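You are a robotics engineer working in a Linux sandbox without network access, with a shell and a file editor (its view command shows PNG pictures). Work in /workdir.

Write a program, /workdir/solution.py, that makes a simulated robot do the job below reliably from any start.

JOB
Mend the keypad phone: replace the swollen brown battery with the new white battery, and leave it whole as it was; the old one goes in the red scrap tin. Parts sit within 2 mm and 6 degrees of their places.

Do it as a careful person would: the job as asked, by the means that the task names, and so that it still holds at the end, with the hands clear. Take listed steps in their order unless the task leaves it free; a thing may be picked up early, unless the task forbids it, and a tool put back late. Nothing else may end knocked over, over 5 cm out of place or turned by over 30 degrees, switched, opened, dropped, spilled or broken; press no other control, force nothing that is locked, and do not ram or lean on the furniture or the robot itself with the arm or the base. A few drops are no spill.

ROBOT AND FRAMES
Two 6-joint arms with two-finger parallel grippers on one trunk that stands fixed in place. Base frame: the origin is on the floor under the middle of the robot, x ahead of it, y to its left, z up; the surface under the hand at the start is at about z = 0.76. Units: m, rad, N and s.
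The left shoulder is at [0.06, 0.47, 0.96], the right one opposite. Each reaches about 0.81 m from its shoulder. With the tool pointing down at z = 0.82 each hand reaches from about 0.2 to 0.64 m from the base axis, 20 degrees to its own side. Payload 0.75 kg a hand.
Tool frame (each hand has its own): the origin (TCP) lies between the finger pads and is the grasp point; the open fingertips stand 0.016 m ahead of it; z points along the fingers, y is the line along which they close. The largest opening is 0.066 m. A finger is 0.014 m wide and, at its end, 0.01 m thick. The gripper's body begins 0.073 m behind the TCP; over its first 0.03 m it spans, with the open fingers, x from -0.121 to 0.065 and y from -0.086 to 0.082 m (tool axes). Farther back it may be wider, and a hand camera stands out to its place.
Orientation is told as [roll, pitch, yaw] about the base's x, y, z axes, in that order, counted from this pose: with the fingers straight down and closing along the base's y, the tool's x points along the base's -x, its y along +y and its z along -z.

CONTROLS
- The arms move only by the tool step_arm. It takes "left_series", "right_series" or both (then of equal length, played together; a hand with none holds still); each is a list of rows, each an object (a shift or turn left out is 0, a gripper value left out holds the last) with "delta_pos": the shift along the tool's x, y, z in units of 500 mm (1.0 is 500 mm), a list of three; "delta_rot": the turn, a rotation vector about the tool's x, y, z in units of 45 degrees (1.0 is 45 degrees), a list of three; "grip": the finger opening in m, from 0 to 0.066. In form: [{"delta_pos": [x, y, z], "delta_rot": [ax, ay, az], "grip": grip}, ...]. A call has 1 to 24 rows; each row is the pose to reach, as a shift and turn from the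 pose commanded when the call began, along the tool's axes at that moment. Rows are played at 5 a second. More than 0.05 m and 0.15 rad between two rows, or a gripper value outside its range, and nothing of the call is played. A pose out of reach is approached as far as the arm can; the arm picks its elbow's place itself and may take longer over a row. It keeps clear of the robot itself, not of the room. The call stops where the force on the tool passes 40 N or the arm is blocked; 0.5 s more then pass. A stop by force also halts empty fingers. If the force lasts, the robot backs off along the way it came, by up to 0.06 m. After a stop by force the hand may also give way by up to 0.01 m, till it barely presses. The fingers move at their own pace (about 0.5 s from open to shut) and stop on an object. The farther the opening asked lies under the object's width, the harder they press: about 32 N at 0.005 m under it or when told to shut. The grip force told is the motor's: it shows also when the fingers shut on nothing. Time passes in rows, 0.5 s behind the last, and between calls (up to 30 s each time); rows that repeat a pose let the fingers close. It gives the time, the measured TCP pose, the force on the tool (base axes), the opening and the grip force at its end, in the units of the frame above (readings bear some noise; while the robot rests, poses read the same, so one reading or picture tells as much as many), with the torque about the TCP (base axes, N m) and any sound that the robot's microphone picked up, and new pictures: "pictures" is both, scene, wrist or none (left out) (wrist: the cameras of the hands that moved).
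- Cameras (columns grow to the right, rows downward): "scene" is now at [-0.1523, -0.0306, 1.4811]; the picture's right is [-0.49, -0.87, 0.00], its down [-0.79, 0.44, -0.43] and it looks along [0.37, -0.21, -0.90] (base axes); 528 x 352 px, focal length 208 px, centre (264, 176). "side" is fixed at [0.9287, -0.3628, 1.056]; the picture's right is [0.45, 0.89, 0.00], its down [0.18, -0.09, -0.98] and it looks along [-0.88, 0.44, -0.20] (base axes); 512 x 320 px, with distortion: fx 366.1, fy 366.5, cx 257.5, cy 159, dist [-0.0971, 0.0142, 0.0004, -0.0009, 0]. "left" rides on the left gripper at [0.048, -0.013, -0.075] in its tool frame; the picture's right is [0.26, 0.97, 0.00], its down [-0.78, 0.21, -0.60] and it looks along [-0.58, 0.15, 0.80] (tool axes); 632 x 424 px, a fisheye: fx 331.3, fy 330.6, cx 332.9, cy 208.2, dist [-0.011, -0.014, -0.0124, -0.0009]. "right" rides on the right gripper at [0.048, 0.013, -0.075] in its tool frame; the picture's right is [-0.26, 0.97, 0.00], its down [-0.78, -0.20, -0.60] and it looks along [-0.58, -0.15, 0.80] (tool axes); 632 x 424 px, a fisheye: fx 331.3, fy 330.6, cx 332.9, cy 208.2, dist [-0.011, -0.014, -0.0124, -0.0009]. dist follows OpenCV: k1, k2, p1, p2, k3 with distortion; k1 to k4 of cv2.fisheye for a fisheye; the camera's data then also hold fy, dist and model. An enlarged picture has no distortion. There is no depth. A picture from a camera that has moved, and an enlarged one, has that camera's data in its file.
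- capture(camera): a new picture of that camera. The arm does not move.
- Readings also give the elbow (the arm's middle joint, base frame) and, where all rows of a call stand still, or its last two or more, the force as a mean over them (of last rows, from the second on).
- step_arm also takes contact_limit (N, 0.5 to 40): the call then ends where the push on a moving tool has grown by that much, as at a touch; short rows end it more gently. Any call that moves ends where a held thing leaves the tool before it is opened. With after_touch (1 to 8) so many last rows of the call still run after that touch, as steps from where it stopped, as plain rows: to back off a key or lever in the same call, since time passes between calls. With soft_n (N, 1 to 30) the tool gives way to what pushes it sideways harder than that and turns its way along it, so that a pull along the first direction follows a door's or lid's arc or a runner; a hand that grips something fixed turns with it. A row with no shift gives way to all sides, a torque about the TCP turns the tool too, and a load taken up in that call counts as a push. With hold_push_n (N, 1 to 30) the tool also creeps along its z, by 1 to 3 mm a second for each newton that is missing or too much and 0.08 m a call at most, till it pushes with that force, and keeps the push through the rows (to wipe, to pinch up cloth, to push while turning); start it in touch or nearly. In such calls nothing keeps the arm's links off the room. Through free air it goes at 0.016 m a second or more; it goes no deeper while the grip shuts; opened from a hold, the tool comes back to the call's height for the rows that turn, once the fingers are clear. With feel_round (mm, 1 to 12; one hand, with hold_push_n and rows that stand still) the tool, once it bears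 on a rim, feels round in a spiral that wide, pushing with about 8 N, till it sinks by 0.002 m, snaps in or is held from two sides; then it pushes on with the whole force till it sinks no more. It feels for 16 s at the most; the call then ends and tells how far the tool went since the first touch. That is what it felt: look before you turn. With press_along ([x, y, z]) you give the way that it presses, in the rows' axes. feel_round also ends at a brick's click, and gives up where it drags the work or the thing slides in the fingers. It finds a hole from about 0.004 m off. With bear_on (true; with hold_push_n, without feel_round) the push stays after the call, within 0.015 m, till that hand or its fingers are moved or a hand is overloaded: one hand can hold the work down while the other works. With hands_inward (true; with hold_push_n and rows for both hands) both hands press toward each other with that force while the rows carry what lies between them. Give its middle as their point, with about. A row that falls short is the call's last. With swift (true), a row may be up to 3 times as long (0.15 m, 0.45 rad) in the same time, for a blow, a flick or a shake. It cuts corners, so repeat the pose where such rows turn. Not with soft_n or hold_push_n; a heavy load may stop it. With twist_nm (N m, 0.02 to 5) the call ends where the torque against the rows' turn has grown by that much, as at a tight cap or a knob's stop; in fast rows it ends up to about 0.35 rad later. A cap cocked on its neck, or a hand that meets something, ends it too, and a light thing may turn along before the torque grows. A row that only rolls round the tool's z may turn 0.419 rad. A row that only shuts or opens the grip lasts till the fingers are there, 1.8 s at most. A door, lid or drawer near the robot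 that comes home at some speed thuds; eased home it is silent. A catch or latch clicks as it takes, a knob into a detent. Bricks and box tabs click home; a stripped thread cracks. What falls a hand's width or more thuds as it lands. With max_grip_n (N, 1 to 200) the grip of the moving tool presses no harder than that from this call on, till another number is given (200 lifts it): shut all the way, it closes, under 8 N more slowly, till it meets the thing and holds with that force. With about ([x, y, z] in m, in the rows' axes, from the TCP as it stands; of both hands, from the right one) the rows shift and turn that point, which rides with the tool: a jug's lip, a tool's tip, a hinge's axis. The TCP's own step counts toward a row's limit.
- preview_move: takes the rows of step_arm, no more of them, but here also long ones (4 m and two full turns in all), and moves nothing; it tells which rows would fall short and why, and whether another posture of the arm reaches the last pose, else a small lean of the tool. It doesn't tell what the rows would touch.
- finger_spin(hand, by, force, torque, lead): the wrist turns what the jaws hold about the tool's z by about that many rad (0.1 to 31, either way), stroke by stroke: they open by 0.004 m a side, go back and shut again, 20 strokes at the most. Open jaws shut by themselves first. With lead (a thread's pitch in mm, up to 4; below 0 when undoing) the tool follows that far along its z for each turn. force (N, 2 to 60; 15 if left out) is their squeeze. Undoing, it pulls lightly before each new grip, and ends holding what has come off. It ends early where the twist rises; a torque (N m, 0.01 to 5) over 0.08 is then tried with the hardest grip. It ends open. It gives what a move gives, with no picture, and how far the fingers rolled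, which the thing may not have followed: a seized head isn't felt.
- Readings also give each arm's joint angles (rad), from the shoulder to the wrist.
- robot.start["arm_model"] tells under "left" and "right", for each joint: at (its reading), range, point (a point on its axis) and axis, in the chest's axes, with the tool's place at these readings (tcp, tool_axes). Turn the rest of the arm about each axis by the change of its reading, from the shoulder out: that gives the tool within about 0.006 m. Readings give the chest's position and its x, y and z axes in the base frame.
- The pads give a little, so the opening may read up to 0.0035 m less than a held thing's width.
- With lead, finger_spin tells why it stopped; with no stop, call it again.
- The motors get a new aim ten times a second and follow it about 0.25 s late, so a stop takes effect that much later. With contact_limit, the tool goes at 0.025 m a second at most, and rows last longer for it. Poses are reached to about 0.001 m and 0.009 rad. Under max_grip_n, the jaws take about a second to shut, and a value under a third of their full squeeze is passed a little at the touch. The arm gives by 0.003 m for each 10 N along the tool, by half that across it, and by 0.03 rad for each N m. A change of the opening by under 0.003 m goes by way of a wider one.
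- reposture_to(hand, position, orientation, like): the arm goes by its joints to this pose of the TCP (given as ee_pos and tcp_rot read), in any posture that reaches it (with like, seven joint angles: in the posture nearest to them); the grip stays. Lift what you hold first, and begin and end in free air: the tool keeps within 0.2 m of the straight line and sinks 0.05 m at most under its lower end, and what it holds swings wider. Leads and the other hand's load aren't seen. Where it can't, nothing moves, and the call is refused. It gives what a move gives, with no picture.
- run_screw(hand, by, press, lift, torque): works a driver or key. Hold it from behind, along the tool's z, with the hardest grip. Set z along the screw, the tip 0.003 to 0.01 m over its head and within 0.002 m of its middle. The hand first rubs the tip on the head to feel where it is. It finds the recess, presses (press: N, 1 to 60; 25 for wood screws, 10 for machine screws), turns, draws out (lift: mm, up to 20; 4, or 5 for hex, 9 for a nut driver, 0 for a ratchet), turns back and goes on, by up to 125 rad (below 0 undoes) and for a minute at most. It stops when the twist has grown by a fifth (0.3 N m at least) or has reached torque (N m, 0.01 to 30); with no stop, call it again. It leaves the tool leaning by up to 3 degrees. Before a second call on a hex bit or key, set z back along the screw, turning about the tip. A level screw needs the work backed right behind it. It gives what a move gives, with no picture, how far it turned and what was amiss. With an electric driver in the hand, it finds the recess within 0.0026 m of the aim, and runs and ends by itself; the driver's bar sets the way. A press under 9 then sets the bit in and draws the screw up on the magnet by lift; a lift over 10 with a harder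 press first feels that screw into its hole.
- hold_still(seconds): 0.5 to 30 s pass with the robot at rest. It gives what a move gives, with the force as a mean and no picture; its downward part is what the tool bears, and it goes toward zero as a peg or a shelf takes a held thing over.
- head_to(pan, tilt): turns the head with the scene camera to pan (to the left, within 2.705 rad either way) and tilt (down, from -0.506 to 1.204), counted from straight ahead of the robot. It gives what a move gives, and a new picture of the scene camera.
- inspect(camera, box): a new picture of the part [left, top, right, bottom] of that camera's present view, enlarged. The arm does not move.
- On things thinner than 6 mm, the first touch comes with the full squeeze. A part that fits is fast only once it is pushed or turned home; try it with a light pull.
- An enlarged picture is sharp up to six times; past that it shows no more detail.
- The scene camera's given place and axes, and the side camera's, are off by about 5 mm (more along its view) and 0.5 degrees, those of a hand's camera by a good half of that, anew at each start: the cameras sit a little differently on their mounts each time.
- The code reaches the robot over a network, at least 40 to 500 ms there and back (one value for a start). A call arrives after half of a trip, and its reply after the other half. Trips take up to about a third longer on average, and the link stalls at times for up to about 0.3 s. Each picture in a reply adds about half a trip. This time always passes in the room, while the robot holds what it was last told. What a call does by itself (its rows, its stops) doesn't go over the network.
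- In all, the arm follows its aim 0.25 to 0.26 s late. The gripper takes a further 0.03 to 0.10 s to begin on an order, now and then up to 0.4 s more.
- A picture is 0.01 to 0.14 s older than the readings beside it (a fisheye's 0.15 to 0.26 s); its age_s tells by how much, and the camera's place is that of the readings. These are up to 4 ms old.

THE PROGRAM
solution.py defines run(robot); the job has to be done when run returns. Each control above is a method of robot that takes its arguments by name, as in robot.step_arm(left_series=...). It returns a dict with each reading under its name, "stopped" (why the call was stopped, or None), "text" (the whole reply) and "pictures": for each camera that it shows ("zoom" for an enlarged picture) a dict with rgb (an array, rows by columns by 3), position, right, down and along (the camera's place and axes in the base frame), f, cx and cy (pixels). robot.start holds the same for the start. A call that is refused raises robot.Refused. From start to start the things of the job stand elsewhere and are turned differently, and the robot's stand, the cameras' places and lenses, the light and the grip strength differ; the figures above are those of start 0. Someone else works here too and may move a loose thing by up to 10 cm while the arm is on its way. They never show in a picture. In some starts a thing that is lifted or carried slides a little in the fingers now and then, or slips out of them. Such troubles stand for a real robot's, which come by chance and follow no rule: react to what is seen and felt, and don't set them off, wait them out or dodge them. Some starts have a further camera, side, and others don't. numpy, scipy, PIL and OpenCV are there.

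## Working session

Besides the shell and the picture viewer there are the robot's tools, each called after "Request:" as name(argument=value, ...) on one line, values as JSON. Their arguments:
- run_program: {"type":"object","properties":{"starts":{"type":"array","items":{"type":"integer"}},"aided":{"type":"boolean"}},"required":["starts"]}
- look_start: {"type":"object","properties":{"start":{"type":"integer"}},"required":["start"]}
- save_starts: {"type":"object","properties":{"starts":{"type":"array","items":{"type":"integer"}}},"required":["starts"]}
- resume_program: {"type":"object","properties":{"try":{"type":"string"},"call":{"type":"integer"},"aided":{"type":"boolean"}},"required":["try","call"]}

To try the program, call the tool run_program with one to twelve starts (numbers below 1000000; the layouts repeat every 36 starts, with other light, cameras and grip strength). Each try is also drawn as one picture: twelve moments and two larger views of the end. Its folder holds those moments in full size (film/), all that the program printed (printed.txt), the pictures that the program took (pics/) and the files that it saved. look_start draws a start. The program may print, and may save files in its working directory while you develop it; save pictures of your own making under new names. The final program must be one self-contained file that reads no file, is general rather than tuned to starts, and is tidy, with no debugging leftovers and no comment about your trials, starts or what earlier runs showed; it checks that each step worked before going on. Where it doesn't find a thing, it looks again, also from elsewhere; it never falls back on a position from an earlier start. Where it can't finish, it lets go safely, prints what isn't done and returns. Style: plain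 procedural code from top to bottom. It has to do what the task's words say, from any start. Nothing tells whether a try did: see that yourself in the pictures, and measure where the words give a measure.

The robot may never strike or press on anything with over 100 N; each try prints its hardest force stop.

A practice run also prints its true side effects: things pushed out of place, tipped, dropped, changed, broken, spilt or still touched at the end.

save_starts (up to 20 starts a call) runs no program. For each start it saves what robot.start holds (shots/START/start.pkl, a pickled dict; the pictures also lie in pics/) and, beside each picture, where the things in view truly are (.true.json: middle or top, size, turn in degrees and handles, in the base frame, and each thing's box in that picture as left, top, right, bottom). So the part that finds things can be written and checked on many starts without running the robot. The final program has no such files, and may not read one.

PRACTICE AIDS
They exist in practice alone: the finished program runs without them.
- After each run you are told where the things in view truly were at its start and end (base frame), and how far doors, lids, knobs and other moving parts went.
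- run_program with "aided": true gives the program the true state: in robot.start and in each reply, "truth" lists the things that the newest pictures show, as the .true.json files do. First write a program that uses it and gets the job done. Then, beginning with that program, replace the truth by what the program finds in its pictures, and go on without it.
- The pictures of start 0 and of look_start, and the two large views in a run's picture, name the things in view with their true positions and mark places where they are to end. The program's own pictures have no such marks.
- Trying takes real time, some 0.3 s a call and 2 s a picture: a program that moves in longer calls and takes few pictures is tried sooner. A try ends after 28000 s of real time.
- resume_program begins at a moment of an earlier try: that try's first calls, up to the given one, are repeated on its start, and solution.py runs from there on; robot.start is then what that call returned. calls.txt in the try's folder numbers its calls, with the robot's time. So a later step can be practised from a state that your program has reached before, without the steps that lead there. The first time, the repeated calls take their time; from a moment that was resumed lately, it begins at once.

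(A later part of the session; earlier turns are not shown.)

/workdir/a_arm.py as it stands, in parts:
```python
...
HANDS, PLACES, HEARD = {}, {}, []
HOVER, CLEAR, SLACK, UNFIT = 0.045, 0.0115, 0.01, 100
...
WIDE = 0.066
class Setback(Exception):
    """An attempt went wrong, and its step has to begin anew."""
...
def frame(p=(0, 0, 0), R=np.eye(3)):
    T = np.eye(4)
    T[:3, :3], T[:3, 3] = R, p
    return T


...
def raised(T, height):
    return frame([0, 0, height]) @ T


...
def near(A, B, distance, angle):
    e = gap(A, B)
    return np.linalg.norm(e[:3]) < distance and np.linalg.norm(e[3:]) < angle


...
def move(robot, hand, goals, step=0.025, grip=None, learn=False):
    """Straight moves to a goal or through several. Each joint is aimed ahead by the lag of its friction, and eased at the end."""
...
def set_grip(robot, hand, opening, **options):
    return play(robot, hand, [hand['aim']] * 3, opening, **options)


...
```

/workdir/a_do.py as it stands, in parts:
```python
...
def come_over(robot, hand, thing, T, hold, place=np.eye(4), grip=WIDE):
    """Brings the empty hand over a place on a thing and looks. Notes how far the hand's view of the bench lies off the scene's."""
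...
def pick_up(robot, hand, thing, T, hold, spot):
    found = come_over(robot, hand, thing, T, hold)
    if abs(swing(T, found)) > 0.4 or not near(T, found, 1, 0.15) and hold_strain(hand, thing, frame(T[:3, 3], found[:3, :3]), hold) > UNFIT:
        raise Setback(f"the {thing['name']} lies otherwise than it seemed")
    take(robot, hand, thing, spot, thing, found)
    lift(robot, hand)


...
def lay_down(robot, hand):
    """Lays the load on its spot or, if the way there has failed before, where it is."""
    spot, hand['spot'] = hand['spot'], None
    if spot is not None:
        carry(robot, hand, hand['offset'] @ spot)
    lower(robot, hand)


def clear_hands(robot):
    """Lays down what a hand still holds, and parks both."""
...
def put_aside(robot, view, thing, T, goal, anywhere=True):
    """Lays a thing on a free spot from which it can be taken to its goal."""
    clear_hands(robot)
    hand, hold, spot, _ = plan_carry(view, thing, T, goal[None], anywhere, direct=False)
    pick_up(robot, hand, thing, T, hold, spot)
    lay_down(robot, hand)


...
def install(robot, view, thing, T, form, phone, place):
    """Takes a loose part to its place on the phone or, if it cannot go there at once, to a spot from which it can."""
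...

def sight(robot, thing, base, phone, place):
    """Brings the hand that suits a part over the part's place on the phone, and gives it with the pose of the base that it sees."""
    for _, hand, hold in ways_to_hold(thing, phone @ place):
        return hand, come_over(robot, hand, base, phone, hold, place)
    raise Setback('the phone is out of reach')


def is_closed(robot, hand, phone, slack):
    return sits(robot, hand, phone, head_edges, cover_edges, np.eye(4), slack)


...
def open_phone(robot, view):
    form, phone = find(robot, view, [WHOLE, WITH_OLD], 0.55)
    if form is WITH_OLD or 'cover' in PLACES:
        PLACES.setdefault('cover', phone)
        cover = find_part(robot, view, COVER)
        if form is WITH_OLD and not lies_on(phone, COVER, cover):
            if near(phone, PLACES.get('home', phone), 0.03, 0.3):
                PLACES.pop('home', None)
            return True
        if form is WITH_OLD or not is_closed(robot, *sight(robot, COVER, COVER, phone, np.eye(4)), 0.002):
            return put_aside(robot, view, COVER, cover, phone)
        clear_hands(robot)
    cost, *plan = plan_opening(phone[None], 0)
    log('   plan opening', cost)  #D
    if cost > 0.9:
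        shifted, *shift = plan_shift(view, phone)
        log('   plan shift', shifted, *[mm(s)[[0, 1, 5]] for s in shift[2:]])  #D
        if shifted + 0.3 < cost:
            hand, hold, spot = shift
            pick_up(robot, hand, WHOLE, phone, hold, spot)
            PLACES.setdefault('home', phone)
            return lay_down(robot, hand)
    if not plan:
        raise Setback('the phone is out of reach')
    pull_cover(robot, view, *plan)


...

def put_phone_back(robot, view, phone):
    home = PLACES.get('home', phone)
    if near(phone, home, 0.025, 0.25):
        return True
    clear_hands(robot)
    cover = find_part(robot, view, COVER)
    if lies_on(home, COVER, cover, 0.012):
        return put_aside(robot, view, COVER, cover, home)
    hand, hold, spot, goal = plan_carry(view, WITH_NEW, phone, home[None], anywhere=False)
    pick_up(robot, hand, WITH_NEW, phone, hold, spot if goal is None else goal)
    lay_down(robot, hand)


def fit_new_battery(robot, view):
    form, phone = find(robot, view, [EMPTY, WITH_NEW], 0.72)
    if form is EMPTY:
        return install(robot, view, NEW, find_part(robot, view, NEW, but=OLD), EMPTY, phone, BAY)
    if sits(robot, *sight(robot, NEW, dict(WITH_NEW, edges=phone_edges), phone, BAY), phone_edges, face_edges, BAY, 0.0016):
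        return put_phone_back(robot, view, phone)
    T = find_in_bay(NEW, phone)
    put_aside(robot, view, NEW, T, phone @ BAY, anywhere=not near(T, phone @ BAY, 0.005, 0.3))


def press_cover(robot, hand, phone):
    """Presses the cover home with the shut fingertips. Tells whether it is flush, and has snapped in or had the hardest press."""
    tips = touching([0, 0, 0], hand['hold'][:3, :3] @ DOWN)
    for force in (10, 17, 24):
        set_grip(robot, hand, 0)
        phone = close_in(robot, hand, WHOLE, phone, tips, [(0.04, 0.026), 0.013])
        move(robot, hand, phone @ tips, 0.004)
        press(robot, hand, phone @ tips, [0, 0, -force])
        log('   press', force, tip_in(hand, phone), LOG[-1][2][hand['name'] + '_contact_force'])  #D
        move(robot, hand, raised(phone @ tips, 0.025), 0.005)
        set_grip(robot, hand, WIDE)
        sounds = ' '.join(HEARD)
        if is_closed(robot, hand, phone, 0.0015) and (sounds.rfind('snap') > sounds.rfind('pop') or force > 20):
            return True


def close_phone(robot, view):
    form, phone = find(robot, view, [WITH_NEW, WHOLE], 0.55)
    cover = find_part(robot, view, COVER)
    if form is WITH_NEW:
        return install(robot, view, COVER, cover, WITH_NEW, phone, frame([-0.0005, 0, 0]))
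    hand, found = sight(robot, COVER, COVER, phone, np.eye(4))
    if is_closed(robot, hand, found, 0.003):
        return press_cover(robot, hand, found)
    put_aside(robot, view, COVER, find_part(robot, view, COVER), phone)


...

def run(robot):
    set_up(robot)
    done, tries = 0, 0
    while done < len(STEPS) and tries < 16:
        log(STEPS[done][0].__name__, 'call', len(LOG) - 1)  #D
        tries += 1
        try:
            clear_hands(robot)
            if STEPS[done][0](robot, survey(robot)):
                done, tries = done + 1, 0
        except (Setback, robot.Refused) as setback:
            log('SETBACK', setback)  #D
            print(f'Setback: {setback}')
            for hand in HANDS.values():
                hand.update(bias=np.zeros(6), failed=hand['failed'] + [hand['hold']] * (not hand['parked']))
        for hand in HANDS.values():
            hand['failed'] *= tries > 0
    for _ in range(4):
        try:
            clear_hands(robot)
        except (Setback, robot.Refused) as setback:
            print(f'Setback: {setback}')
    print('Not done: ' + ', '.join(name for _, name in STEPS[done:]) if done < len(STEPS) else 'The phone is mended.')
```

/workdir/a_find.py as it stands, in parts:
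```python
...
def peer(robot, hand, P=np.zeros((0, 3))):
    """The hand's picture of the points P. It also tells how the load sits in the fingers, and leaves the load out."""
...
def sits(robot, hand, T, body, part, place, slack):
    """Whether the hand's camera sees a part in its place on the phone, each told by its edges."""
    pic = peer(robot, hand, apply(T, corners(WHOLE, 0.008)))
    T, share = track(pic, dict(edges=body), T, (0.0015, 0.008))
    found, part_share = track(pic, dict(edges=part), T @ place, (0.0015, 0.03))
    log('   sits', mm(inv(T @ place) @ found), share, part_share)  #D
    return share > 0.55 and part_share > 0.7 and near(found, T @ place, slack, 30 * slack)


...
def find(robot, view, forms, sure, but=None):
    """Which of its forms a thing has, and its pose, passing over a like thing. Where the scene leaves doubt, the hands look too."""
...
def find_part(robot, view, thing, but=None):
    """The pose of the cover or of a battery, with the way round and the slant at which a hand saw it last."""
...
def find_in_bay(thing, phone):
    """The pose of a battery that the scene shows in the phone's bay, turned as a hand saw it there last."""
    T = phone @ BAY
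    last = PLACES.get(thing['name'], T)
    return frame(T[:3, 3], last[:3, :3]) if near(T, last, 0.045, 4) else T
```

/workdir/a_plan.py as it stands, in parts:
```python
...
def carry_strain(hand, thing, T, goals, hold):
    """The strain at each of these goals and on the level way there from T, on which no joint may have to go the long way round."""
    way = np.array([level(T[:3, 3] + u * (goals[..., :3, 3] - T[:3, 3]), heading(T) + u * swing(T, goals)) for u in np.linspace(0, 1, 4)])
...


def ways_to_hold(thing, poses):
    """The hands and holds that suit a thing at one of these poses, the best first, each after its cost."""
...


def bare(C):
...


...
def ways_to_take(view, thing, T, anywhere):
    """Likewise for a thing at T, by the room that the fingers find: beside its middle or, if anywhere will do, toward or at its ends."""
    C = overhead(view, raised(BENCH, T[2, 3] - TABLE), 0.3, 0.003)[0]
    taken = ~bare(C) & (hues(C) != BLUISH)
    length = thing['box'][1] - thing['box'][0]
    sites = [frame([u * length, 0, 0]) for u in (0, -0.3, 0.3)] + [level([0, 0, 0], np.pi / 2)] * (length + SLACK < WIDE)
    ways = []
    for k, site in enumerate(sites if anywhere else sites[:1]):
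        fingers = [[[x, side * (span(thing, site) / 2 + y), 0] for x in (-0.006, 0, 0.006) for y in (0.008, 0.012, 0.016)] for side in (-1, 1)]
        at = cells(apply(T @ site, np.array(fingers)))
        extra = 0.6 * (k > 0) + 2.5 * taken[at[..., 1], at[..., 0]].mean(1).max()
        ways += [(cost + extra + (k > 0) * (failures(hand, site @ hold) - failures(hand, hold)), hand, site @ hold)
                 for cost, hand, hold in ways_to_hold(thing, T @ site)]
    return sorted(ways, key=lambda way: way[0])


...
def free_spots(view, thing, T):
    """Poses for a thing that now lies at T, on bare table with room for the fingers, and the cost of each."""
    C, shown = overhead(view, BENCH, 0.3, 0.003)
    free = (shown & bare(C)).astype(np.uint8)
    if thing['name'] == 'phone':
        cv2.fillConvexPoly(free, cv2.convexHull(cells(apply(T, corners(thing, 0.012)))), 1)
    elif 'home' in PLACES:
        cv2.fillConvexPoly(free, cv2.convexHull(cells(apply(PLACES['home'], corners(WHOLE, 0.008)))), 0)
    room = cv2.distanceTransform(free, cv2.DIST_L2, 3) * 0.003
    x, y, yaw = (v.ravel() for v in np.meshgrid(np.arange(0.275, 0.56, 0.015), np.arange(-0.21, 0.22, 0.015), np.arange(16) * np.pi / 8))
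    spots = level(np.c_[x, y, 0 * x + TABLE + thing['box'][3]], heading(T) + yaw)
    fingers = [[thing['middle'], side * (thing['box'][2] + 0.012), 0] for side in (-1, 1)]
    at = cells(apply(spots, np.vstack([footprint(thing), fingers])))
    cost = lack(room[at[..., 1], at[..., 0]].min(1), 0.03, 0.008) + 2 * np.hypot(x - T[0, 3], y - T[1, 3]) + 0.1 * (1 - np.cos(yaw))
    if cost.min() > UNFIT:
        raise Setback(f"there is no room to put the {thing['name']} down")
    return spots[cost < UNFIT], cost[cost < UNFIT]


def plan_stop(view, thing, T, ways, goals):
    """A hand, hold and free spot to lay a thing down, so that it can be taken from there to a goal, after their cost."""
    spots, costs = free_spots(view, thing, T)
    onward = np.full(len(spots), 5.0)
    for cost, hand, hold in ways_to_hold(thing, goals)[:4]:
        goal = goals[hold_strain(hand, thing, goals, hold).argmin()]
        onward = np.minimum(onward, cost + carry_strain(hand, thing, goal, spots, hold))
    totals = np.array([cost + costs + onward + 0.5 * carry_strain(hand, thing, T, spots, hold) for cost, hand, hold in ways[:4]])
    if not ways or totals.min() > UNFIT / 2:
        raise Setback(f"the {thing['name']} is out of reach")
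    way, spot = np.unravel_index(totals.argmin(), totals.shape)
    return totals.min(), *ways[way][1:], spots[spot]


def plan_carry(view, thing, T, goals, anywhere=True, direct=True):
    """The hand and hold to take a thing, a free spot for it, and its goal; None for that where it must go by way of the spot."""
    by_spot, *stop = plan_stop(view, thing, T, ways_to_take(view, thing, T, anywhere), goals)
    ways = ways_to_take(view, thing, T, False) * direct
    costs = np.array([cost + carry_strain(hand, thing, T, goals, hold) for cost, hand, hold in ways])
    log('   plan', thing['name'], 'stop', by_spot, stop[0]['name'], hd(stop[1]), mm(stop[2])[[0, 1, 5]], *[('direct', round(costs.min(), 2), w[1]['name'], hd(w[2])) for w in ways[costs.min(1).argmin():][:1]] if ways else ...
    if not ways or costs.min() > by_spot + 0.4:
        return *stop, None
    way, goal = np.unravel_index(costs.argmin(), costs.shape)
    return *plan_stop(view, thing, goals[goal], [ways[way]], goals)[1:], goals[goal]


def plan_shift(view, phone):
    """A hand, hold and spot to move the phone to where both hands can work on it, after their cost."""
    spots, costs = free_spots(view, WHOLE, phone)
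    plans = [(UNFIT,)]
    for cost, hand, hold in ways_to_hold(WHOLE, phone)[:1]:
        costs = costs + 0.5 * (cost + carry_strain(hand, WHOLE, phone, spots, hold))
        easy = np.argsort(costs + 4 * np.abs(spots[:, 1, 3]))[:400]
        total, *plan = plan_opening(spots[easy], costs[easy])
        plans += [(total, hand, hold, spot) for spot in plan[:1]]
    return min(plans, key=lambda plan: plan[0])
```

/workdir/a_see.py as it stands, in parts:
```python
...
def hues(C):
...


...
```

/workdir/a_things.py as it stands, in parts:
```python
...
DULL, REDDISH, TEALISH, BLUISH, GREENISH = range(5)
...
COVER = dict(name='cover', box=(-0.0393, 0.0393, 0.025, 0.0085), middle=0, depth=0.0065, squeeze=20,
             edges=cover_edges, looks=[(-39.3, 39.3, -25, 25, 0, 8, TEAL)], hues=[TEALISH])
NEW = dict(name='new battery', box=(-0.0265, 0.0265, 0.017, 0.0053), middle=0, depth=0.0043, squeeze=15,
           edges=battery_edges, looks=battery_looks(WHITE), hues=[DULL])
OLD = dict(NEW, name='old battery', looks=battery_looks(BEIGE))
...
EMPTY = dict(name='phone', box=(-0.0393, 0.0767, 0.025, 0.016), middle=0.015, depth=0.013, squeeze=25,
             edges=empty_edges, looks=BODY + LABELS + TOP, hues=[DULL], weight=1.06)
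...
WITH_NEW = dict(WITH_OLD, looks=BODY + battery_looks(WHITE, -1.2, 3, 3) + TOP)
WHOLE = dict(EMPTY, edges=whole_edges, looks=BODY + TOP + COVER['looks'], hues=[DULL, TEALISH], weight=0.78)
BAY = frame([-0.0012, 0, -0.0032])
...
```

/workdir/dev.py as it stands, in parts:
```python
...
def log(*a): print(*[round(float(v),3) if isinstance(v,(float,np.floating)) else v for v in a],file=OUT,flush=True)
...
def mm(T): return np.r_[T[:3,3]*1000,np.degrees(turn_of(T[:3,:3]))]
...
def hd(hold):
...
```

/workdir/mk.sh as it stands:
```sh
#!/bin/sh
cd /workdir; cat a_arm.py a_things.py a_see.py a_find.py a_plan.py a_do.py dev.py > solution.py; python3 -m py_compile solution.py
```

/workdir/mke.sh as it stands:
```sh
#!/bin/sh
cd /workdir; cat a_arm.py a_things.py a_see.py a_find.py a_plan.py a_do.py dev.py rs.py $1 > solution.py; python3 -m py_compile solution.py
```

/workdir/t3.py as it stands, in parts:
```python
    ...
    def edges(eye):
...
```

View /workdir/pics/m.png

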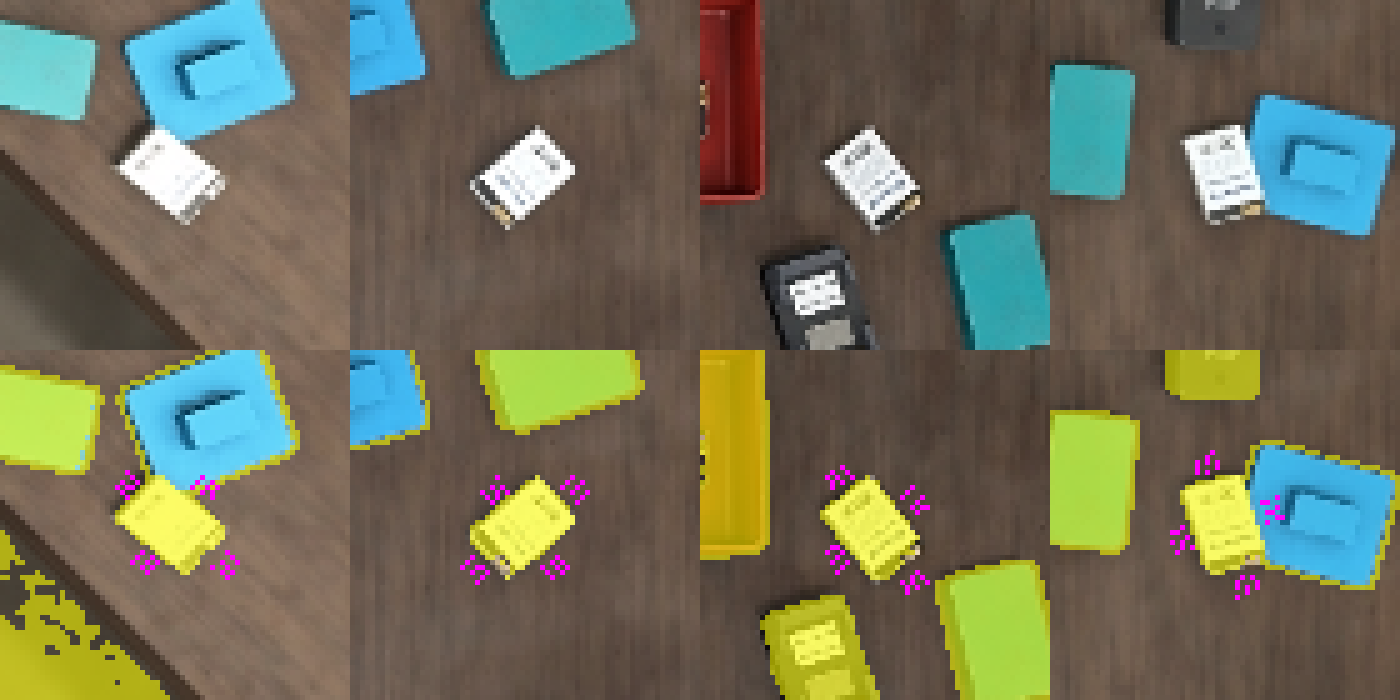

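```bash
cd /workdir; python3 - <<'E'
import re
def sub(f,a,b,n=1):
    s=open(f).read(); assert s.count(a)==n,(f,a,s.count(a)); open(f,'w').write(s.replace(a,b))
sub('a_find.py','''    """Whether the hand's camera sees a part in its place on the phone, each told by its edges."""
    pic = peer(''','''    """Whether a part has its place on the phone at T, each told by its edges. The hand goes where its camera has the head in view."""
    hold = hand['hold']
    move(robot, hand, T @ frame([0.03 * (hold[0, 0] > 0), 0, HOVER]) @ hold, 0.012, WIDE)
    pic = peer(''')
sub('a_plan.py',"taken = ~bare(C) & (hues(C) != BLUISH)","taken = ~bare(C) & (cv2.blur((hues(C) == BLUISH) * 1.0, (3, 3)) < 0.1)")
sub('a_plan.py','''    if cost.min() > UNFIT:
        raise Setback(f"there is no room to put the {thing['name']} down")
    return spots[cost < UNFIT], cost[cost < UNFIT]''','''    best = np.argsort(cost)[:4000]
    return spots[best], cost[best]''')
sub('a_plan.py','''    """A hand, hold and free spot to lay a thing down, so that it can be taken from there to a goal, after their cost."""''',
'''    """A hand, hold and free spot to lay a thing down, so that it can be taken from there to a goal, after their cost."""''')
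sub('a_plan.py','''    totals = np.array([cost + costs + onward + 0.5 * carry_strain(hand, thing, T, spots, hold) for cost, hand, hold in ways[:4]])
    if not ways or totals.min() > UNFIT / 2:
        raise Setback(f"the {thing['name']} is out of reach")
    way, spot = np.unravel_index(totals.argmin(), totals.shape)
    return totals.min(), *ways[way][1:], spots[spot]
''','''    plans = [(UNFIT / 2, None, None, None)]
    for cost, hand, hold in ways[:6]:
        total = cost + costs + onward + 0.5 * carry_strain(hand, thing, T, spots, hold)
        plans.append((total.min(), hand, hold, spots[total.argmin()]))
    return min(plans, key=lambda plan: plan[0])
''')
s=open('a_plan.py').read()
a=s.index('def plan_carry'); b=s.index('def plan_shift')
s=s[:a]+'''def plan_carry(view, thing, T, goals, anywhere=True, direct=True):
    """The hand and hold to take a thing, a spot to lay it down, and its goal; None for that where it must go by way of the spot."""
    by_spot, *stop = plan_stop(view, thing, T, ways_to_take(view, thing, T, anywhere), goals)
    ways = ways_to_take(view, thing, T, False) * direct
    costs = np.array([cost + carry_strain(hand, thing, T, goals, hold) for cost, hand, hold in ways] or [UNFIT])
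    log('   plan', thing['name'], 'stop', by_spot, *[stop[0]['name'], hd(stop[1]), mm(stop[2])[[0, 1, 5]]] if stop[0] else [], *[f"direct {costs.min():.2f} {w[1]['name']} {hd(w[2])}" for w in ways[costs.min(1).argmin():][:1]] if ways else [])  #D
    if costs.min() < by_spot + 0.4:
        way, goal = np.unravel_index(costs.argmin(), costs.shape)
        spot = plan_stop(view, thing, goals[goal], [ways[way]], goals)[3]
        return *ways[way][1:], T if spot is None else spot, goals[goal]
    if not stop[0]:
        raise Setback(f"the {thing['name']} is out of reach")
    return *stop, None


'''+s[b:]
open('a_plan.py','w').write(s)

sub('a_do.py','''def sight(robot, thing, base, phone, place):
    """Brings the hand that suits a part over the part's place on the phone, and gives it with the pose of the base that it sees."""
    for _, hand, hold in ways_to_hold(thing, phone @ place):
        return hand, come_over(robot, hand, base, phone, hold, place)
''','''def sight(robot, thing, phone):
    """Brings the best placed hand over the phone, and gives it with the pose at which it sees a thing there."""
    for _, hand, hold in ways_to_hold(NEW, phone):
        return hand, come_over(robot, hand, thing, phone, hold)
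''')
sub('a_do.py',"is_closed(robot, *sight(robot, COVER, COVER, phone, np.eye(4)), 0.002)","is_closed(robot, *sight(robot, COVER, phone), 0.002)")
s=open('a_do.py').read()
a=s.index('def put_phone_back'); b=s.index('def press_cover')
s=s[:a]+'''def fit_new_battery(robot, view):
    form, phone = find(robot, view, [EMPTY, WITH_NEW], 0.72)
    in_bay = find_in_bay(NEW, phone)
    if form is WITH_NEW:
        if sits(robot, *sight(robot, dict(WITH_NEW, edges=phone_edges), phone), phone_edges, face_edges, BAY, 0.0016):
            return True
        clear_hands(robot)
    T = find_part(robot, view, NEW, but=OLD)
    if form is WITH_NEW and near(T, in_bay, 0.02, 4):
        return put_aside(robot, view, NEW, in_bay, phone @ BAY, anywhere=not near(in_bay, phone @ BAY, 0.005, 0.3))
    install(robot, view, NEW, T, EMPTY, phone, BAY)


'''+s[b:]
a=s.index('def close_phone'); b=s.index('def run(')
s=s[:a]+'''def put_phone_back(robot, view, phone):
    home = PLACES.get('home', phone)
    if near(phone, home, 0.025, 0.25):
        return True
    clear_hands(robot)
    hand, hold, spot, goal = plan_carry(view, WHOLE, phone, home[None], anywhere=False)
    pick_up(robot, hand, WHOLE, phone, hold, spot if goal is None else goal)
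    lay_down(robot, hand)


def close_phone(robot, view):
    form, phone = find(robot, view, [WITH_NEW, WHOLE], 0.55)
    cover = find_part(robot, view, COVER)
    if form is WITH_NEW:
        return install(robot, view, COVER, cover, WITH_NEW, phone, frame([-0.0005, 0, 0]))
    hand, found = sight(robot, COVER, phone)
    if is_closed(robot, hand, found, 0.003):
        return press_cover(robot, hand, found) and put_phone_back(robot, view, phone)
    clear_hands(robot)
    put_aside(robot, view, COVER, find_part(robot, view, COVER), phone)


STEPS = [(open_phone, 'taking the cover off'), (scrap_old_battery, 'putting the old battery in the tin'),
         (fit_new_battery, 'fitting the new battery'), (close_phone, 'leaving the phone closed and in its place')]


'''+s[b:]
open('a_do.py','w').write(s)
sub('a_do.py','''        move(robot, hand, raised(phone @ tips, 0.025), 0.005)
        set_grip(robot, hand, WIDE)
''','''        move(robot, hand, raised(phone @ tips, 0.025), 0.005)
''')
E
sed -n '/^def pull_cover/,/^def open_phone/p' a_do.py; cat a_plan.py | sed -n '/^def plan_shift/,$p'
```

```text
def pull_cover(robot, view, T, worker, hold, holder, lean):
    """One hand holds the phone down by its head while the other pulls the cover off."""
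    spot = plan_stop(view, COVER, T, [(0, worker, hold)], T[None])[3]
    log('   worker', worker['name'], hd(hold), 'holder', mm(lean @ frame(R=DOWN))[3:], 'spot', mm(spot)[[0, 1, 5]])  #D
    pinned = come_over(robot, holder, WHOLE, T, lean, grip=0)
    pinned = close_in(robot, holder, WHOLE, pinned, lean, [0.028, 0.013])
    move(robot, worker, raised(T @ hold, HOVER) @ frame([0, 0, -0.06]), 0.035)
    found = take(robot, worker, COVER, spot, WHOLE, come_over(robot, worker, WHOLE, T, hold, grip=span(COVER, hold) + SLACK))
    PLACES.setdefault('home', T)
    pinned = look(robot, holder, WHOLE, pinned)
    move(robot, holder, pinned @ lean, 0.003)
    press(robot, holder, pinned @ lean, [0, 0, -20], 6)
    move(robot, worker, found @ frame([0, 0, 0.012]) @ hold, 0.0015)
    move(robot, worker, found @ frame([-0.012, 0, 0.022]) @ hold, 0.004)
    press(robot, holder, pinned @ lean, [0, 0, 0])
    park(robot, holder)
    peer(robot, worker)
    lay_down(robot, worker)


def open_phone(robot, view):
def plan_shift(view, phone):
    """A hand, hold and spot to move the phone to where both hands can work on it, after their cost."""
    spots, costs = free_spots(view, WHOLE, phone)
    plans = [(UNFIT,)]
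    for cost, hand, hold in ways_to_hold(WHOLE, phone)[:1]:
        costs = costs + 0.5 * (cost + carry_strain(hand, WHOLE, phone, spots, hold))
        easy = np.argsort(costs + 4 * np.abs(spots[:, 1, 3]))[:400]
        total, *plan = plan_opening(spots[easy], costs[easy])
        plans += [(total, hand, hold, spot) for spot in plan[:1]]
    return min(plans, key=lambda plan: plan[0])
```

```bash
cd /workdir; ./mk.sh; cat > sm.sh <<'E'
#!/bin/sh
# one-line story of each run
for r in "$@"; do echo "== $r"; grep "^[a-zS]\|heard\|plan \|left the tool\|force on" runs/$r/out.txt | grep -v "^eye\|call .* stopped in" | sed 's/  */ /g; s/step_arm //g; s/ call / /; s/\[[^]]*\]//g; s/^ plan / /; s/open_phone/OPEN/; s/scrap_old_battery/SCRAP/; s/fit_new_battery/FIT/; s/close_phone/CLOSE/; s/heard: //; s/ battery//; s/right /R/g; s/left /L/g' | cut -c1-90 | head -60 | awk '{printf "%s;", $0} END {print ""}'; done
E
chmod +x sm.sh
```

```text
(no output)
```

Request:
run_program(starts=[7,8,9,10,11,14,15,16], aided=true)

```text
start 7: the program ran to its end; ended at 383 s after 171 calls; force stops 0; side effects: none; picture: runs/035_start7/film.png
truly, at the start (base frame, m): black keypad phone middle [0.409, 0.026, 0.768], turned -45.0 degrees; new white battery middle [0.433, 0.109, 0.767], turned 3.0 degrees; teal battery cover middle [0.396, 0.013, 0.772], turned -45.0 degrees; tin top [0.463, -0.116, 0.764], turned -86.0 degrees; red scrap tin middle [0.463, -0.116, 0.774], turned -86.0 degrees; battery rest middle [0.451, 0.151, 0.766], turned -76.0 degrees; soldering iron power button middle [0.675, -0.165, 0.796], slid to -0.0 (shut 0.0, open 0.002); charging board middle [0.6, 0.04, 0.763], turned -86.0 degrees; power bank button middle [0.664,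 -0.095, 0.779], slid to -0.0 (shut 0.0, open 0.002); red opened phone middle [0.585, 0.37, 0.764], turned -90.0 degrees; cordless soldering iron middle [0.742, -0.165, 0.786], turned 0.0 degrees; soldering iron rest middle [0.724, -0.165, 0.774], turned 0.0 degrees; hot plate dial middle [0.735, 0.222, 0.788], turned to -50.0 degrees (shut -50.0, open 50.0)
truly, at the end (base frame, m): black keypad phone middle [0.408, 0.022, 0.768], turned -47.0 degrees; new white battery middle [0.393, 0.007, 0.77], turned -47.0 degrees; teal battery cover middle [0.394, 0.009, 0.772], turned -47.0 degrees; swollen brown battery middle [0.466, -0.12, 0.767], turned 4.0 degrees; tin top [0.463, -0.117, 0.764], turned -86.0 degrees; battery rest middle [0.451, 0.152, 0.766], turned -77.0 degrees; red opened phone middle [0.585, 0.37, 0.764], turned -90.0 degrees; red scrap tin middle [0.463, -0.117, 0.774], turned -86.0 degrees
truly, parts that move: soldering iron power button slides from 0 (shut) to 2 (open) mm: -0 at the start, -0 to -0 on the way, -0 at the end; power bank button slides from 0 (shut) to 2 (open) mm: -0 at the start, -0 to -0 on the way, -0 at the end; hot plate dial turns from -50 (shut) to 50 (open) degrees: -50 at the start, -50 to -50 on the way, -50 at the end; charger power button slides from 0 (shut) to 2 (open) mm: -0 at the start, -0 to -0 on the way, -0 at the end; charger lid turns from 0 (shut) to 105 (open) degrees: -0 at the start, -0 to -0 on the way, -0 at the end
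The phone is mended.

start 8: the program ran to its end; ended at 579 s after 266 calls; force stops 0; side effects: none; picture: runs/035_start8/film.png
truly, at the start (base frame, m): black keypad phone middle [0.35, -0.011, 0.768], turned -118.0 degrees; new white battery middle [0.491, 0.028, 0.763], turned -53.0 degrees; teal battery cover middle [0.333, -0.003, 0.772], turned -118.0 degrees; tin top [0.395, -0.135, 0.764], turned -100.0 degrees; red scrap tin middle [0.395, -0.135, 0.774], turned -100.0 degrees; battery rest middle [0.431, 0.143, 0.766], turned -61.0 degrees; soldering iron power button middle [0.675, -0.165, 0.796], slid to -0.0 (shut 0.0, open 0.002); charging board middle [0.6, 0.04, 0.763], turned -86.0 degrees; power bank button middle [0.664, -0.095, 0.779], slid to -0.0 (shut 0.0, open 0.002); cordless soldering iron middle [0.742, -0.165, 0.786], turned 0.0 degrees; soldering iron rest middle [0.724, -0.165, 0.774], turned 0.0 degrees; red opened phone middle [0.585, 0.37, 0.764], turned -90.0 degrees
truly, at the end (base frame, m): black keypad phone middle [0.349, -0.016, 0.768], turned -118.0 degrees; new white battery middle [0.332, -0.006, 0.77], turned -118.0 degrees; teal battery cover middle [0.333, -0.007, 0.772], turned -118.0 degrees; swollen brown battery middle [0.395, -0.129, 0.767], turned 170.0 degrees; tin top [0.396, -0.135, 0.764], turned -100.0 degrees; red scrap tin middle [0.396, -0.135, 0.774], turned -100.0 degrees; battery rest middle [0.431, 0.143, 0.766], turned -61.0 degrees; red opened phone middle [0.585, 0.37, 0.764], turned -90.0 degrees
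truly, parts that move: soldering iron power button slides from 0 (shut) to 2 (open) mm: -0 at the start, -0 to -0 on the way, -0 at the end; power bank button slides from 0 (shut) to 2 (open) mm: -0 at the start, -0 to -0 on the way, -0 at the end; charger power button slides from 0 (shut) to 2 (open) mm: -0 at the start, -0 to -0 on the way, -0 at the end; charger lid turns from 0 (shut) to 105 (open) degrees: -0 at the start, -0 to -0 on the way, -0 at the end; hot plate dial turns from -50 (shut) to 50 (open) degrees: -50 at the start, -50 to -50 on the way, -50 at the end
The phone is mended.

start 9: the program ran to its end; ended at 645 s after 265 calls; force stops 0; side effects: none; picture: runs/035_start9/film.png
truly, at the start (base frame, m): black keypad phone middle [0.393, -0.058, 0.768], turned -101.0 degrees; new white battery middle [0.433, 0.087, 0.766], turned -147.0 degrees; teal battery cover middle [0.375, -0.055, 0.772], turned -101.0 degrees; tin top [0.327, -0.176, 0.764], turned -77.0 degrees; red scrap tin middle [0.327, -0.176, 0.774], turned -77.0 degrees; battery rest middle [0.395, 0.058, 0.766], turned -62.0 degrees; charging board middle [0.55, -0.01, 0.763], turned -86.0 degrees; red opened phone middle [0.535, 0.32, 0.764], turned -90.0 degrees; cordless soldering iron middle [0.692, -0.215, 0.786], turned 0.0 degrees; hot plate dial middle [0.685, 0.172, 0.788], turned to -50.0 degrees (shut -50.0, open 50.0); soldering iron rest middle [0.674, -0.215, 0.774], turned 0.0 degrees
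truly, at the end (base frame, m): black keypad phone middle [0.392, -0.056, 0.768], turned -101.0 degrees; new white battery middle [0.372, -0.052, 0.77], turned -101.0 degrees; teal battery cover middle [0.374, -0.052, 0.772], turned -101.0 degrees; swollen brown battery middle [0.326, -0.174, 0.767], turned 170.0 degrees; tin top [0.328, -0.176, 0.764], turned -77.0 degrees; red scrap tin middle [0.328, -0.176, 0.774], turned -77.0 degrees; red opened phone middle [0.535, 0.32, 0.764], turned -90.0 degrees; battery rest middle [0.401, 0.054, 0.766], turned -57.0 degrees; cordless soldering iron middle [0.692, -0.215, 0.786], turned 0.0 degrees; hot plate power button middle [0.693, 0.298, 0.791], slid to -0.0 (shut 0.0, open 0.002); gold back cover middle [0.68, 0.405, 0.763], turned -4.0 degrees
truly, parts that move: hot plate dial turns from -50 (shut) to 50 (open) degrees: -50 at the start, -50 to -50 on the way, -50 at the end; hot plate power button slides from 0 (shut) to 2 (open) mm: -0 at the start, -0 to -0 on the way, -0 at the end; soldering iron power button slides from 0 (shut) to 2 (open) mm: -0 at the start, -0 to -0 on the way, -0 at the end; power bank button slides from 0 (shut) to 2 (open) mm: -0 at the start, -0 to -0 on the way, -0 at the end; charger power button slides from 0 (shut) to 2 (open) mm: -0 at the start, -0 to -0 on the way, -0 at the end; charger lid turns from 0 (shut) to 105 (open) degrees: -0 at the start, -0 to -0 on the way, -0 at the end
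Setback: the phone is not where it was
Setback: the phone is not where it was
The phone is mended.

start 10: the program ran to its end; ended at 517 s after 237 calls; force stops 0; side effects: none; picture: runs/035_start10/film.png
truly, at the start (base frame, m): black keypad phone middle [0.341, -0.015, 0.768], turned -70.0 degrees; new white battery middle [0.287, 0.116, 0.763], turned 162.0 degrees; teal battery cover middle [0.324, -0.022, 0.772], turned -70.0 degrees; tin top [0.458, -0.148, 0.764], turned -97.0 degrees; battery rest middle [0.484, 0.06, 0.766], turned -67.0 degrees; red scrap tin middle [0.458, -0.148, 0.774], turned -97.0 degrees; charging board middle [0.6, 0.04, 0.763], turned -86.0 degrees
truly, at the end (base frame, m): black keypad phone middle [0.344, -0.014, 0.768], turned -73.0 degrees; new white battery middle [0.324, -0.02, 0.77], turned -73.0 degrees; teal battery cover middle [0.326, -0.02, 0.772], turned -73.0 degrees; swollen brown battery middle [0.46, -0.146, 0.767], turned -29.0 degrees; tin top [0.461, -0.15, 0.764], turned -97.0 degrees; red scrap tin middle [0.461, -0.15, 0.774], turned -97.0 degrees; red opened phone middle [0.585, 0.37, 0.764], turned -90.0 degrees; battery rest middle [0.484, 0.06, 0.766], turned -67.0 degrees
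truly, parts that move: power bank button slides from 0 (shut) to 2 (open) mm: -0 at the start, -0 to -0 on the way, -0 at the end; soldering iron power button slides from 0 (shut) to 2 (open) mm: -0 at the start, -0 to -0 on the way, -0 at the end; charger power button slides from 0 (shut) to 2 (open) mm: -0 at the start, -0 to -0 on the way, -0 at the end; hot plate dial turns from -50 (shut) to 50 (open) degrees: -50 at the start, -50 to -50 on the way, -50 at the end; charger lid turns from 0 (shut) to 105 (open) degrees: -0 at the start, -0 to -0 on the way, -0 at the end
The phone is mended.

start 11: the program ran to its end; ended at 520 s after 226 calls; force stops 0; side effects: none; picture: runs/035_start11/film.png
truly, at the start (base frame, m): black keypad phone middle [0.407, -0.015, 0.768], turned -91.0 degrees; new white battery middle [0.422, 0.146, 0.765], turned 54.0 degrees; teal battery cover middle [0.388, -0.015, 0.772], turned -91.0 degrees; tin top [0.349, -0.126, 0.764], turned -112.0 degrees; red scrap tin middle [0.349, -0.126, 0.774], turned -112.0 degrees; battery rest middle [0.448, 0.098, 0.766], turned -66.0 degrees; power bank button middle [0.664, -0.095, 0.779], slid to -0.0 (shut 0.0, open 0.002); cordless soldering iron middle [0.742, -0.165, 0.786], turned 0.0 degrees; charging board middle [0.6, 0.04, 0.763], turned -86.0 degrees; soldering iron rest middle [0.724, -0.165, 0.774], turned 0.0 degrees
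truly, at the end (base frame, m): black keypad phone middle [0.394, -0.007, 0.768], turned -112.0 degrees; new white battery middle [0.376, 0.0, 0.77], turned -112.0 degrees; teal battery cover middle [0.377, 0.0, 0.772], turned -111.0 degrees; swollen brown battery middle [0.35, -0.123, 0.767], turned -43.0 degrees; tin top [0.349, -0.126, 0.764], turned -112.0 degrees; red scrap tin middle [0.349, -0.126, 0.774], turned -112.0 degrees; red opened phone middle [0.585, 0.37, 0.764], turned -90.0 degrees; battery rest middle [0.448, 0.098, 0.766], turned -66.0 degrees
truly, parts that move: power bank button slides from 0 (shut) to 2 (open) mm: -0 at the start, -0 to -0 on the way, -0 at the end; charger power button slides from 0 (shut) to 2 (open) mm: -0 at the start, -0 to -0 on the way, -0 at the end; charger lid turns from 0 (shut) to 105 (open) degrees: -0 at the start, -0 to -0 on the way, -0 at the end; hot plate dial turns from -50 (shut) to 50 (open) degrees: -50 at the start, -50 to -50 on the way, -50 at the end
Setback: the left arm stopped short: stopped in row 7 (left hand): the held thing left the tool; the commanded pose is now the measured one
The phone is mended.

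start 14: the program ran to its end; ended at 684 s after 280 calls; force stops 0; side effects: none; picture: runs/035_start14/film.png
truly, at the start (base frame, m): black keypad phone middle [0.5, -0.062, 0.768], turned -130.0 degrees; new white battery middle [0.539, 0.12, 0.765], turned 15.0 degrees; teal battery cover middle [0.486, -0.05, 0.772], turned -130.0 degrees; tin top [0.463, -0.217, 0.764], turned -129.0 degrees; red scrap tin middle [0.463, -0.217, 0.774], turned -129.0 degrees; power bank button middle [0.615, -0.324, 0.779], slid to -0.0 (shut 0.0, open 0.002); cordless soldering iron middle [0.621, -0.429, 0.786], turned -45.0 degrees; charging board middle [0.665, -0.184, 0.763], turned -131.0 degrees; soldering iron rest middle [0.607, -0.416, 0.774], turned -45.0 degrees; battery rest middle [0.558, 0.051, 0.766], turned -134.0 degrees; wireless power bank middle [0.69, -0.364, 0.769], turned -135.0 degrees; charger power button middle [0.739, -0.289, 0.785], slid to -0.0 (shut 0.0, open 0.002)
truly, at the end (base frame, m): black keypad phone middle [0.5, -0.061, 0.768], turned -130.0 degrees; new white battery middle [0.485, -0.048, 0.77], turned -131.0 degrees; teal battery cover middle [0.486, -0.049, 0.772], turned -131.0 degrees; swollen brown battery middle [0.459, -0.215, 0.767], turned 164.0 degrees; tin top [0.463, -0.217, 0.764], turned -129.0 degrees; red scrap tin middle [0.463, -0.217, 0.774], turned -129.0 degrees; cordless soldering iron middle [0.621, -0.429, 0.786], turned -45.0 degrees; power bank button middle [0.615, -0.324, 0.779], slid to -0.0 (shut 0.0, open 0.002); soldering iron rest middle [0.607, -0.416, 0.774], turned -45.0 degrees; wireless power bank middle [0.69, -0.364, 0.769], turned -135.0 degrees
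truly, parts that move: power bank button slides from 0 (shut) to 2 (open) mm: -0 at the start, -0 to -0 on the way, -0 at the end; charger power button slides from 0 (shut) to 2 (open) mm: -0 at the start, -0 to -0 on the way, -0 at the end; soldering iron power button slides from 0 (shut) to 2 (open) mm: -0 at the start, -0 to -0 on the way, -0 at the end; charger lid turns from 0 (shut) to 105 (open) degrees: -0 at the start, -0 to -0 on the way, -0 at the end; hot plate dial turns from -50 (shut) to 50 (open) degrees: -50 at the start, -50 to -50 on the way, -50 at the end
The phone is mended.

start 15: the program ran to its end; ended at 404 s after 169 calls; force stops 0; side effects: none; picture: runs/035_start15/film.png
truly, at the start (base frame, m): black keypad phone middle [0.382, 0.041, 0.768], turned -73.0 degrees; new white battery middle [0.482, 0.009, 0.763], turned -1.0 degrees; teal battery cover middle [0.364, 0.035, 0.772], turned -73.0 degrees; tin top [0.464, -0.093, 0.764], turned -92.0 degrees; battery rest middle [0.42, 0.147, 0.766], turned -76.0 degrees; red scrap tin middle [0.464, -0.093, 0.774], turned -92.0 degrees
truly, at the end (base frame, m): black keypad phone middle [0.381, 0.043, 0.768], turned -73.0 degrees; new white battery middle [0.362, 0.037, 0.77], turned -73.0 degrees; teal battery cover middle [0.363, 0.037, 0.772], turned -73.0 degrees; swollen brown battery middle [0.463, -0.093, 0.767], turned -2.0 degrees; tin top [0.459, -0.093, 0.764], turned -93.0 degrees; battery rest middle [0.42, 0.147, 0.766], turned -76.0 degrees; red scrap tin middle [0.459, -0.093, 0.774], turned -93.0 degrees; red opened phone middle [0.635, 0.42, 0.764], turned -90.0 degrees
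truly, parts that move: power bank button slides from 0 (shut) to 2 (open) mm: -0 at the start, -0 to -0 on the way, -0 at the end; soldering iron power button slides from 0 (shut) to 2 (open) mm: -0 at the start, -0 to -0 on the way, -0 at the end; charger lid turns from 0 (shut) to 105 (open) degrees: -0 at the start, -0 to -0 on the way, -0 at the end; hot plate dial turns from -50 (shut) to 50 (open) degrees: -50 at the start, -50 to -50 on the way, -50 at the end
The phone is mended.

start 16: the program ran to its end; ended at 626 s after 278 calls; force stops 0; side effects: none; picture: runs/035_start16/film.png
truly, at the start (base frame, m): black keypad phone middle [0.455, -0.02, 0.768], turned -56.0 degrees; new white battery middle [0.349, 0.199, 0.763], turned 77.0 degrees; teal battery cover middle [0.439, -0.031, 0.772], turned -56.0 degrees; tin top [0.346, -0.158, 0.764], turned -89.0 degrees; red scrap tin middle [0.346, -0.158, 0.774], turned -89.0 degrees; battery rest middle [0.334, 0.1, 0.766], turned -99.0 degrees; power bank button middle [0.664, -0.095, 0.779], slid to -0.0 (shut 0.0, open 0.002); charging board middle [0.6, 0.04, 0.763], turned -86.0 degrees; cordless soldering iron middle [0.742, -0.165, 0.786], turned 0.0 degrees; soldering iron rest middle [0.724, -0.165, 0.774], turned 0.0 degrees; wireless power bank middle [0.745, -0.07, 0.769], turned -90.0 degrees; charger power button middle [0.727, 0.018, 0.785], slid to -0.0 (shut 0.0, open 0.002); red opened phone middle [0.585, 0.37, 0.764], turned -90.0 degrees
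truly, at the end (base frame, m): black keypad phone middle [0.45, -0.019, 0.768], turned -53.0 degrees; new white battery middle [0.434, -0.031, 0.77], turned -53.0 degrees; teal battery cover middle [0.435, -0.03, 0.772], turned -53.0 degrees; swollen brown battery middle [0.35, -0.162, 0.767], turned 2.0 degrees; tin top [0.353, -0.156, 0.764], turned -89.0 degrees; red scrap tin middle [0.353, -0.156, 0.774], turned -89.0 degrees; battery rest middle [0.334, 0.1, 0.766], turned -99.0 degrees; red opened phone middle [0.585, 0.37, 0.764], turned -90.0 degrees
truly, parts that move: power bank button slides from 0 (shut) to 2 (open) mm: -0 at the start, -0 to -0 on the way, -0 at the end; charger power button slides from 0 (shut) to 2 (open) mm: -0 at the start, -0 to -0 on the way, -0 at the end; charger lid turns from 0 (shut) to 105 (open) degrees: -0 at the start, -0 to -0 on the way, -0 at the end; hot plate dial turns from -50 (shut) to 50 (open) degrees: -50 at the start, -50 to -50 on the way, -50 at the end; soldering iron power button slides from 0 (shut) to 2 (open) mm: -0 at the start, -0 to -0 on the way, -0 at the end
The phone is mended.
```

```bash
cd /workdir; ./sm.sh 035_start7 035_start8 035_start9 035_start10 035_start11 035_start14 035_start15 035_start16
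```

```text
== 035_start7
OPEN 0; opening 0.517; 35 pop;OPEN 50;SCRAP 57; old stop 1.974 Rn-0.15  direct 1.76 Rn-0.30;SCRAP 81;FIT 86; new stop 1.045 Ln+0.15  direct 0.89 Ln+0.15;FIT 112;CLOSE 121; cover stop 0.626 Ln+0.15  direct 0.39 Ln+0.15; 147 snap;CLOSE 149;
== 035_start8
OPEN 0; opening 0.935; shift 0.564 ;OPEN 30; opening 0.388; 55 pop;OPEN 73;SCRAP 78; old stop 2.126 Rn+0.15  direct 1.72 Rn+0.15;SCRAP 108;FIT 113; new stop 0.829 Rn-0.45  direct 205.03 Rn-0.45;FIT 134; new stop 0.424 Ln-0.00  direct 0.09 Ln-0.00;FIT 166;CLOSE 176; cover stop 0.548 Ln+0.15  direct 0.03 Ln+0.15; 202 snap;CLOSE 204; phone stop 0.863 Ln-0.00@15  direct 0.86 Ln-0.15@15; 237 pop;CLOSE 245; 261 snap;
== 035_start9
OPEN 0; opening 0.722;SETBACK the phone is not where it was;OPEN 10; opening 0.908; shift 0.57 ;OPEN 36; opening 0.413;SETBACK the phone is not where it was;OPEN 43; opening 0.536; 76 pop;OPEN 91;SCRAP 96; old stop 1.131 Rn-0.00  direct 0.84 Rn-0.00;SCRAP 120;FIT 125; new stop 0.744 Ln-0.15  direct 0.14 Ln-0.30;FIT 159;CLOSE 168; cover stop 0.95 Rn-0.00  direct 0.29 Rn-0.00; 197 snap;CLOSE 199; phone stop 0.121 Rn-0.15@15  direct 0.04 Rn-0.00@15;CLOSE 243;
== 035_start10
OPEN 0; opening 1.553; shift 0.51 ;OPEN 28; opening 0.44; 52 pop;OPEN 69;SCRAP 74; old stop 2.201 Rn-0.15  direct 1.67 Rn-0.00;SCRAP 98;FIT 103; new stop 0.306 Ln-0.00  direct 0.35 LF-0.15;FIT 129;CLOSE 138; cover stop 1.486 Rn+0.30  direct 0.12 Rn-0.00; 171 snap;CLOSE 173; phone stop 0.923 Rn-0.15@15  direct 0.86 Rn-0.15@15;CLOSE 215;
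== 035_start11
OPEN 0; opening 1.522; shift 0.598 ;OPEN 34; opening 0.559; 58 pop;OPEN 74;SCRAP 79; old stop 1.152 Rn-0.15  direct 0.89 Rn-0.15;SCRAP 103;FIT 108; new stop 0.453 LF-0.00  direct 0.33 LF+0.15;SETBACK the Larm stopped short: stopped in row 7 (Lhand): the held thing Lthe tool; the co;FIT 129; new stop 0.581 LF-0.15  direct 0.64 LF+0.15;FIT 163;CLOSE 174; cover stop 0.483 Ln+0.15  direct 0.23 LF+0.15; 200 snap;CLOSE 202;
== 035_start14
OPEN 0; opening 1.779; shift 1.064 ;OPEN 29; opening 0.36; 62 pop;OPEN 77;SCRAP 82; old stop 2.422 Rn+0.30  direct 1.87 Rn+0.30;SCRAP 107;FIT 112; new stop 1.365 Ln+0.30  direct 204.74 LF-0.15;FIT 134; new stop 0.643 Ln-0.15  direct 0.31 Ln-0.30;FIT 174;CLOSE 183; cover stop 1.165 Rn+0.15  direct 0.19 Rn+0.30; 214 snap;CLOSE 216; phone stop 2.139 Rn+0.30@15  direct 1.95 Ln-0.60@15;CLOSE 258;
== 035_start15
OPEN 0; opening 0.553; 28 pop;OPEN 44;SCRAP 50; old stop 1.504 Ln-0.00  direct 0.97 Rn-0.30;SCRAP 74;FIT 79; new stop 0.963 Ln+0.45  direct 0.91 Rn-0.45;FIT 105;CLOSE 114; cover stop 1.528 Rn+0.30  direct 0.28 RF+0.30; 144 snap;CLOSE 146;
== 035_start16
OPEN 0; opening 1.187; shift 0.45 ;OPEN 29; opening 0.357; 57 pop;OPEN 73;SCRAP 78; old stop 2.279 Rn-0.30  direct 2.08 Rn-0.15;SCRAP 102;FIT 107; new stop 0.503 Ln-0.00  direct 2.12 LF-0.30;FIT 130; new stop 0.532 Rn-0.00  direct 0.09 Rn-0.30;FIT 175;CLOSE 184; cover stop 1.733 RF+0.15  direct 1.07 RF+0.30;CLOSE 210; 226 snap; phone stop 0.553 Rn-0.30@15  direct 0.39 Rn-0.30@15;CLOSE 257;
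```

```bash
cd /workdir; sed -n 1,62p runs/035_start9/out.txt | grep -v " 0.02 \|spy TIN\|truth [rnts]\|close " | cut -c1-140; ls runs/035_start9/ | head -20 | tr '\n' ' '
```

```text
open_phone call 0
eye left [ 2.47 -1.71  0.36 -0.01  0.01  0.07] 1.0
eye right [ 1.71 -0.07 -3.52  0.01 -0.   -0.05] 0.929
      truth black keypad phone [0.393, -0.058, 0.768] -11.0 0
   spy WHOLE 0.28 0.918 [376.12 -43.45 -12.  ]
   spy WITH_OLD 0.28 0.476 [430.58  97.41 -51.  ]
   plan opening 0.722
   worker left F+0.45 holder [21.98 28.64 14.5 ] spot [275.  45.  78.]
   seen 0 call 10 WHOLE 0.2 d [ 22.84 -10.45   6.23   0.83   2.54   0.42]
SETBACK the phone is not where it was
open_phone call 10
      truth black keypad phone [0.393, -0.058, 0.768] -11.0 0
   spy WHOLE 0.28 0.917 [376.12 -43.45 -12.  ]
   spy WITH_OLD 0.28 0.475 [430.58  97.41 -51.  ]
   plan opening 0.908
   plan shift 0.57 [380.  -45.  -34.5]
   seen 1 call 16 WHOLE 1.0 d [  1.06 -14.93  -1.75   0.15   3.1   -0.1 ]
   seen 2 call 18 WHOLE 1.0 d [ 1.28  0.63  1.    0.24 -0.27 -0.07]
   seen 3 call 20 WHOLE 0.986 d [ 1.07 -0.47 -0.31  0.08 -0.06 -0.03]
   seen 4 call 22 WHOLE 0.991 d [ 0.86  0.41  0.36  0.04 -0.05 -0.17]
   seen 5 call 25 WHOLE 0.995 d [ 1.65 -0.02  0.4   0.23 -0.14 -0.11]
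   lags [-0.77 -0.22  1.12 -1.19 -1.17 -1.9  -1.07  2.37  6.33] height -0.106
open_phone call 36
      truth black keypad phone [0.395, -0.064, 0.768] -33.0 0
   spy WHOLE 0.28 0.939 [380.11 -42.04 -33.  ]
   spy WITH_OLD 0.28 0.475 [430.58  97.41 -51.  ]
   plan opening 0.413
   worker left F+0.45 holder [18.2  31.53 29.  ] spot [275.   45.   79.5]
   seen 6 call 43 WHOLE 0.2 d [22.43 -8.33  6.78  0.72  3.01 -0.75]
SETBACK the phone is not where it was
open_phone call 43
      truth black keypad phone [0.395, -0.064, 0.768] -33.0 0
calls.txt film film.png log.pkl moves.pkl out.txt pics printed.txt seen.pkl seen000.jpg seen001.jpg seen002.jpg seen003.jpg seen004.jpg seen005.jpg seen006.jpg seen007.jpg seen008.jpg seen009.jpg seen010.jpg 
```

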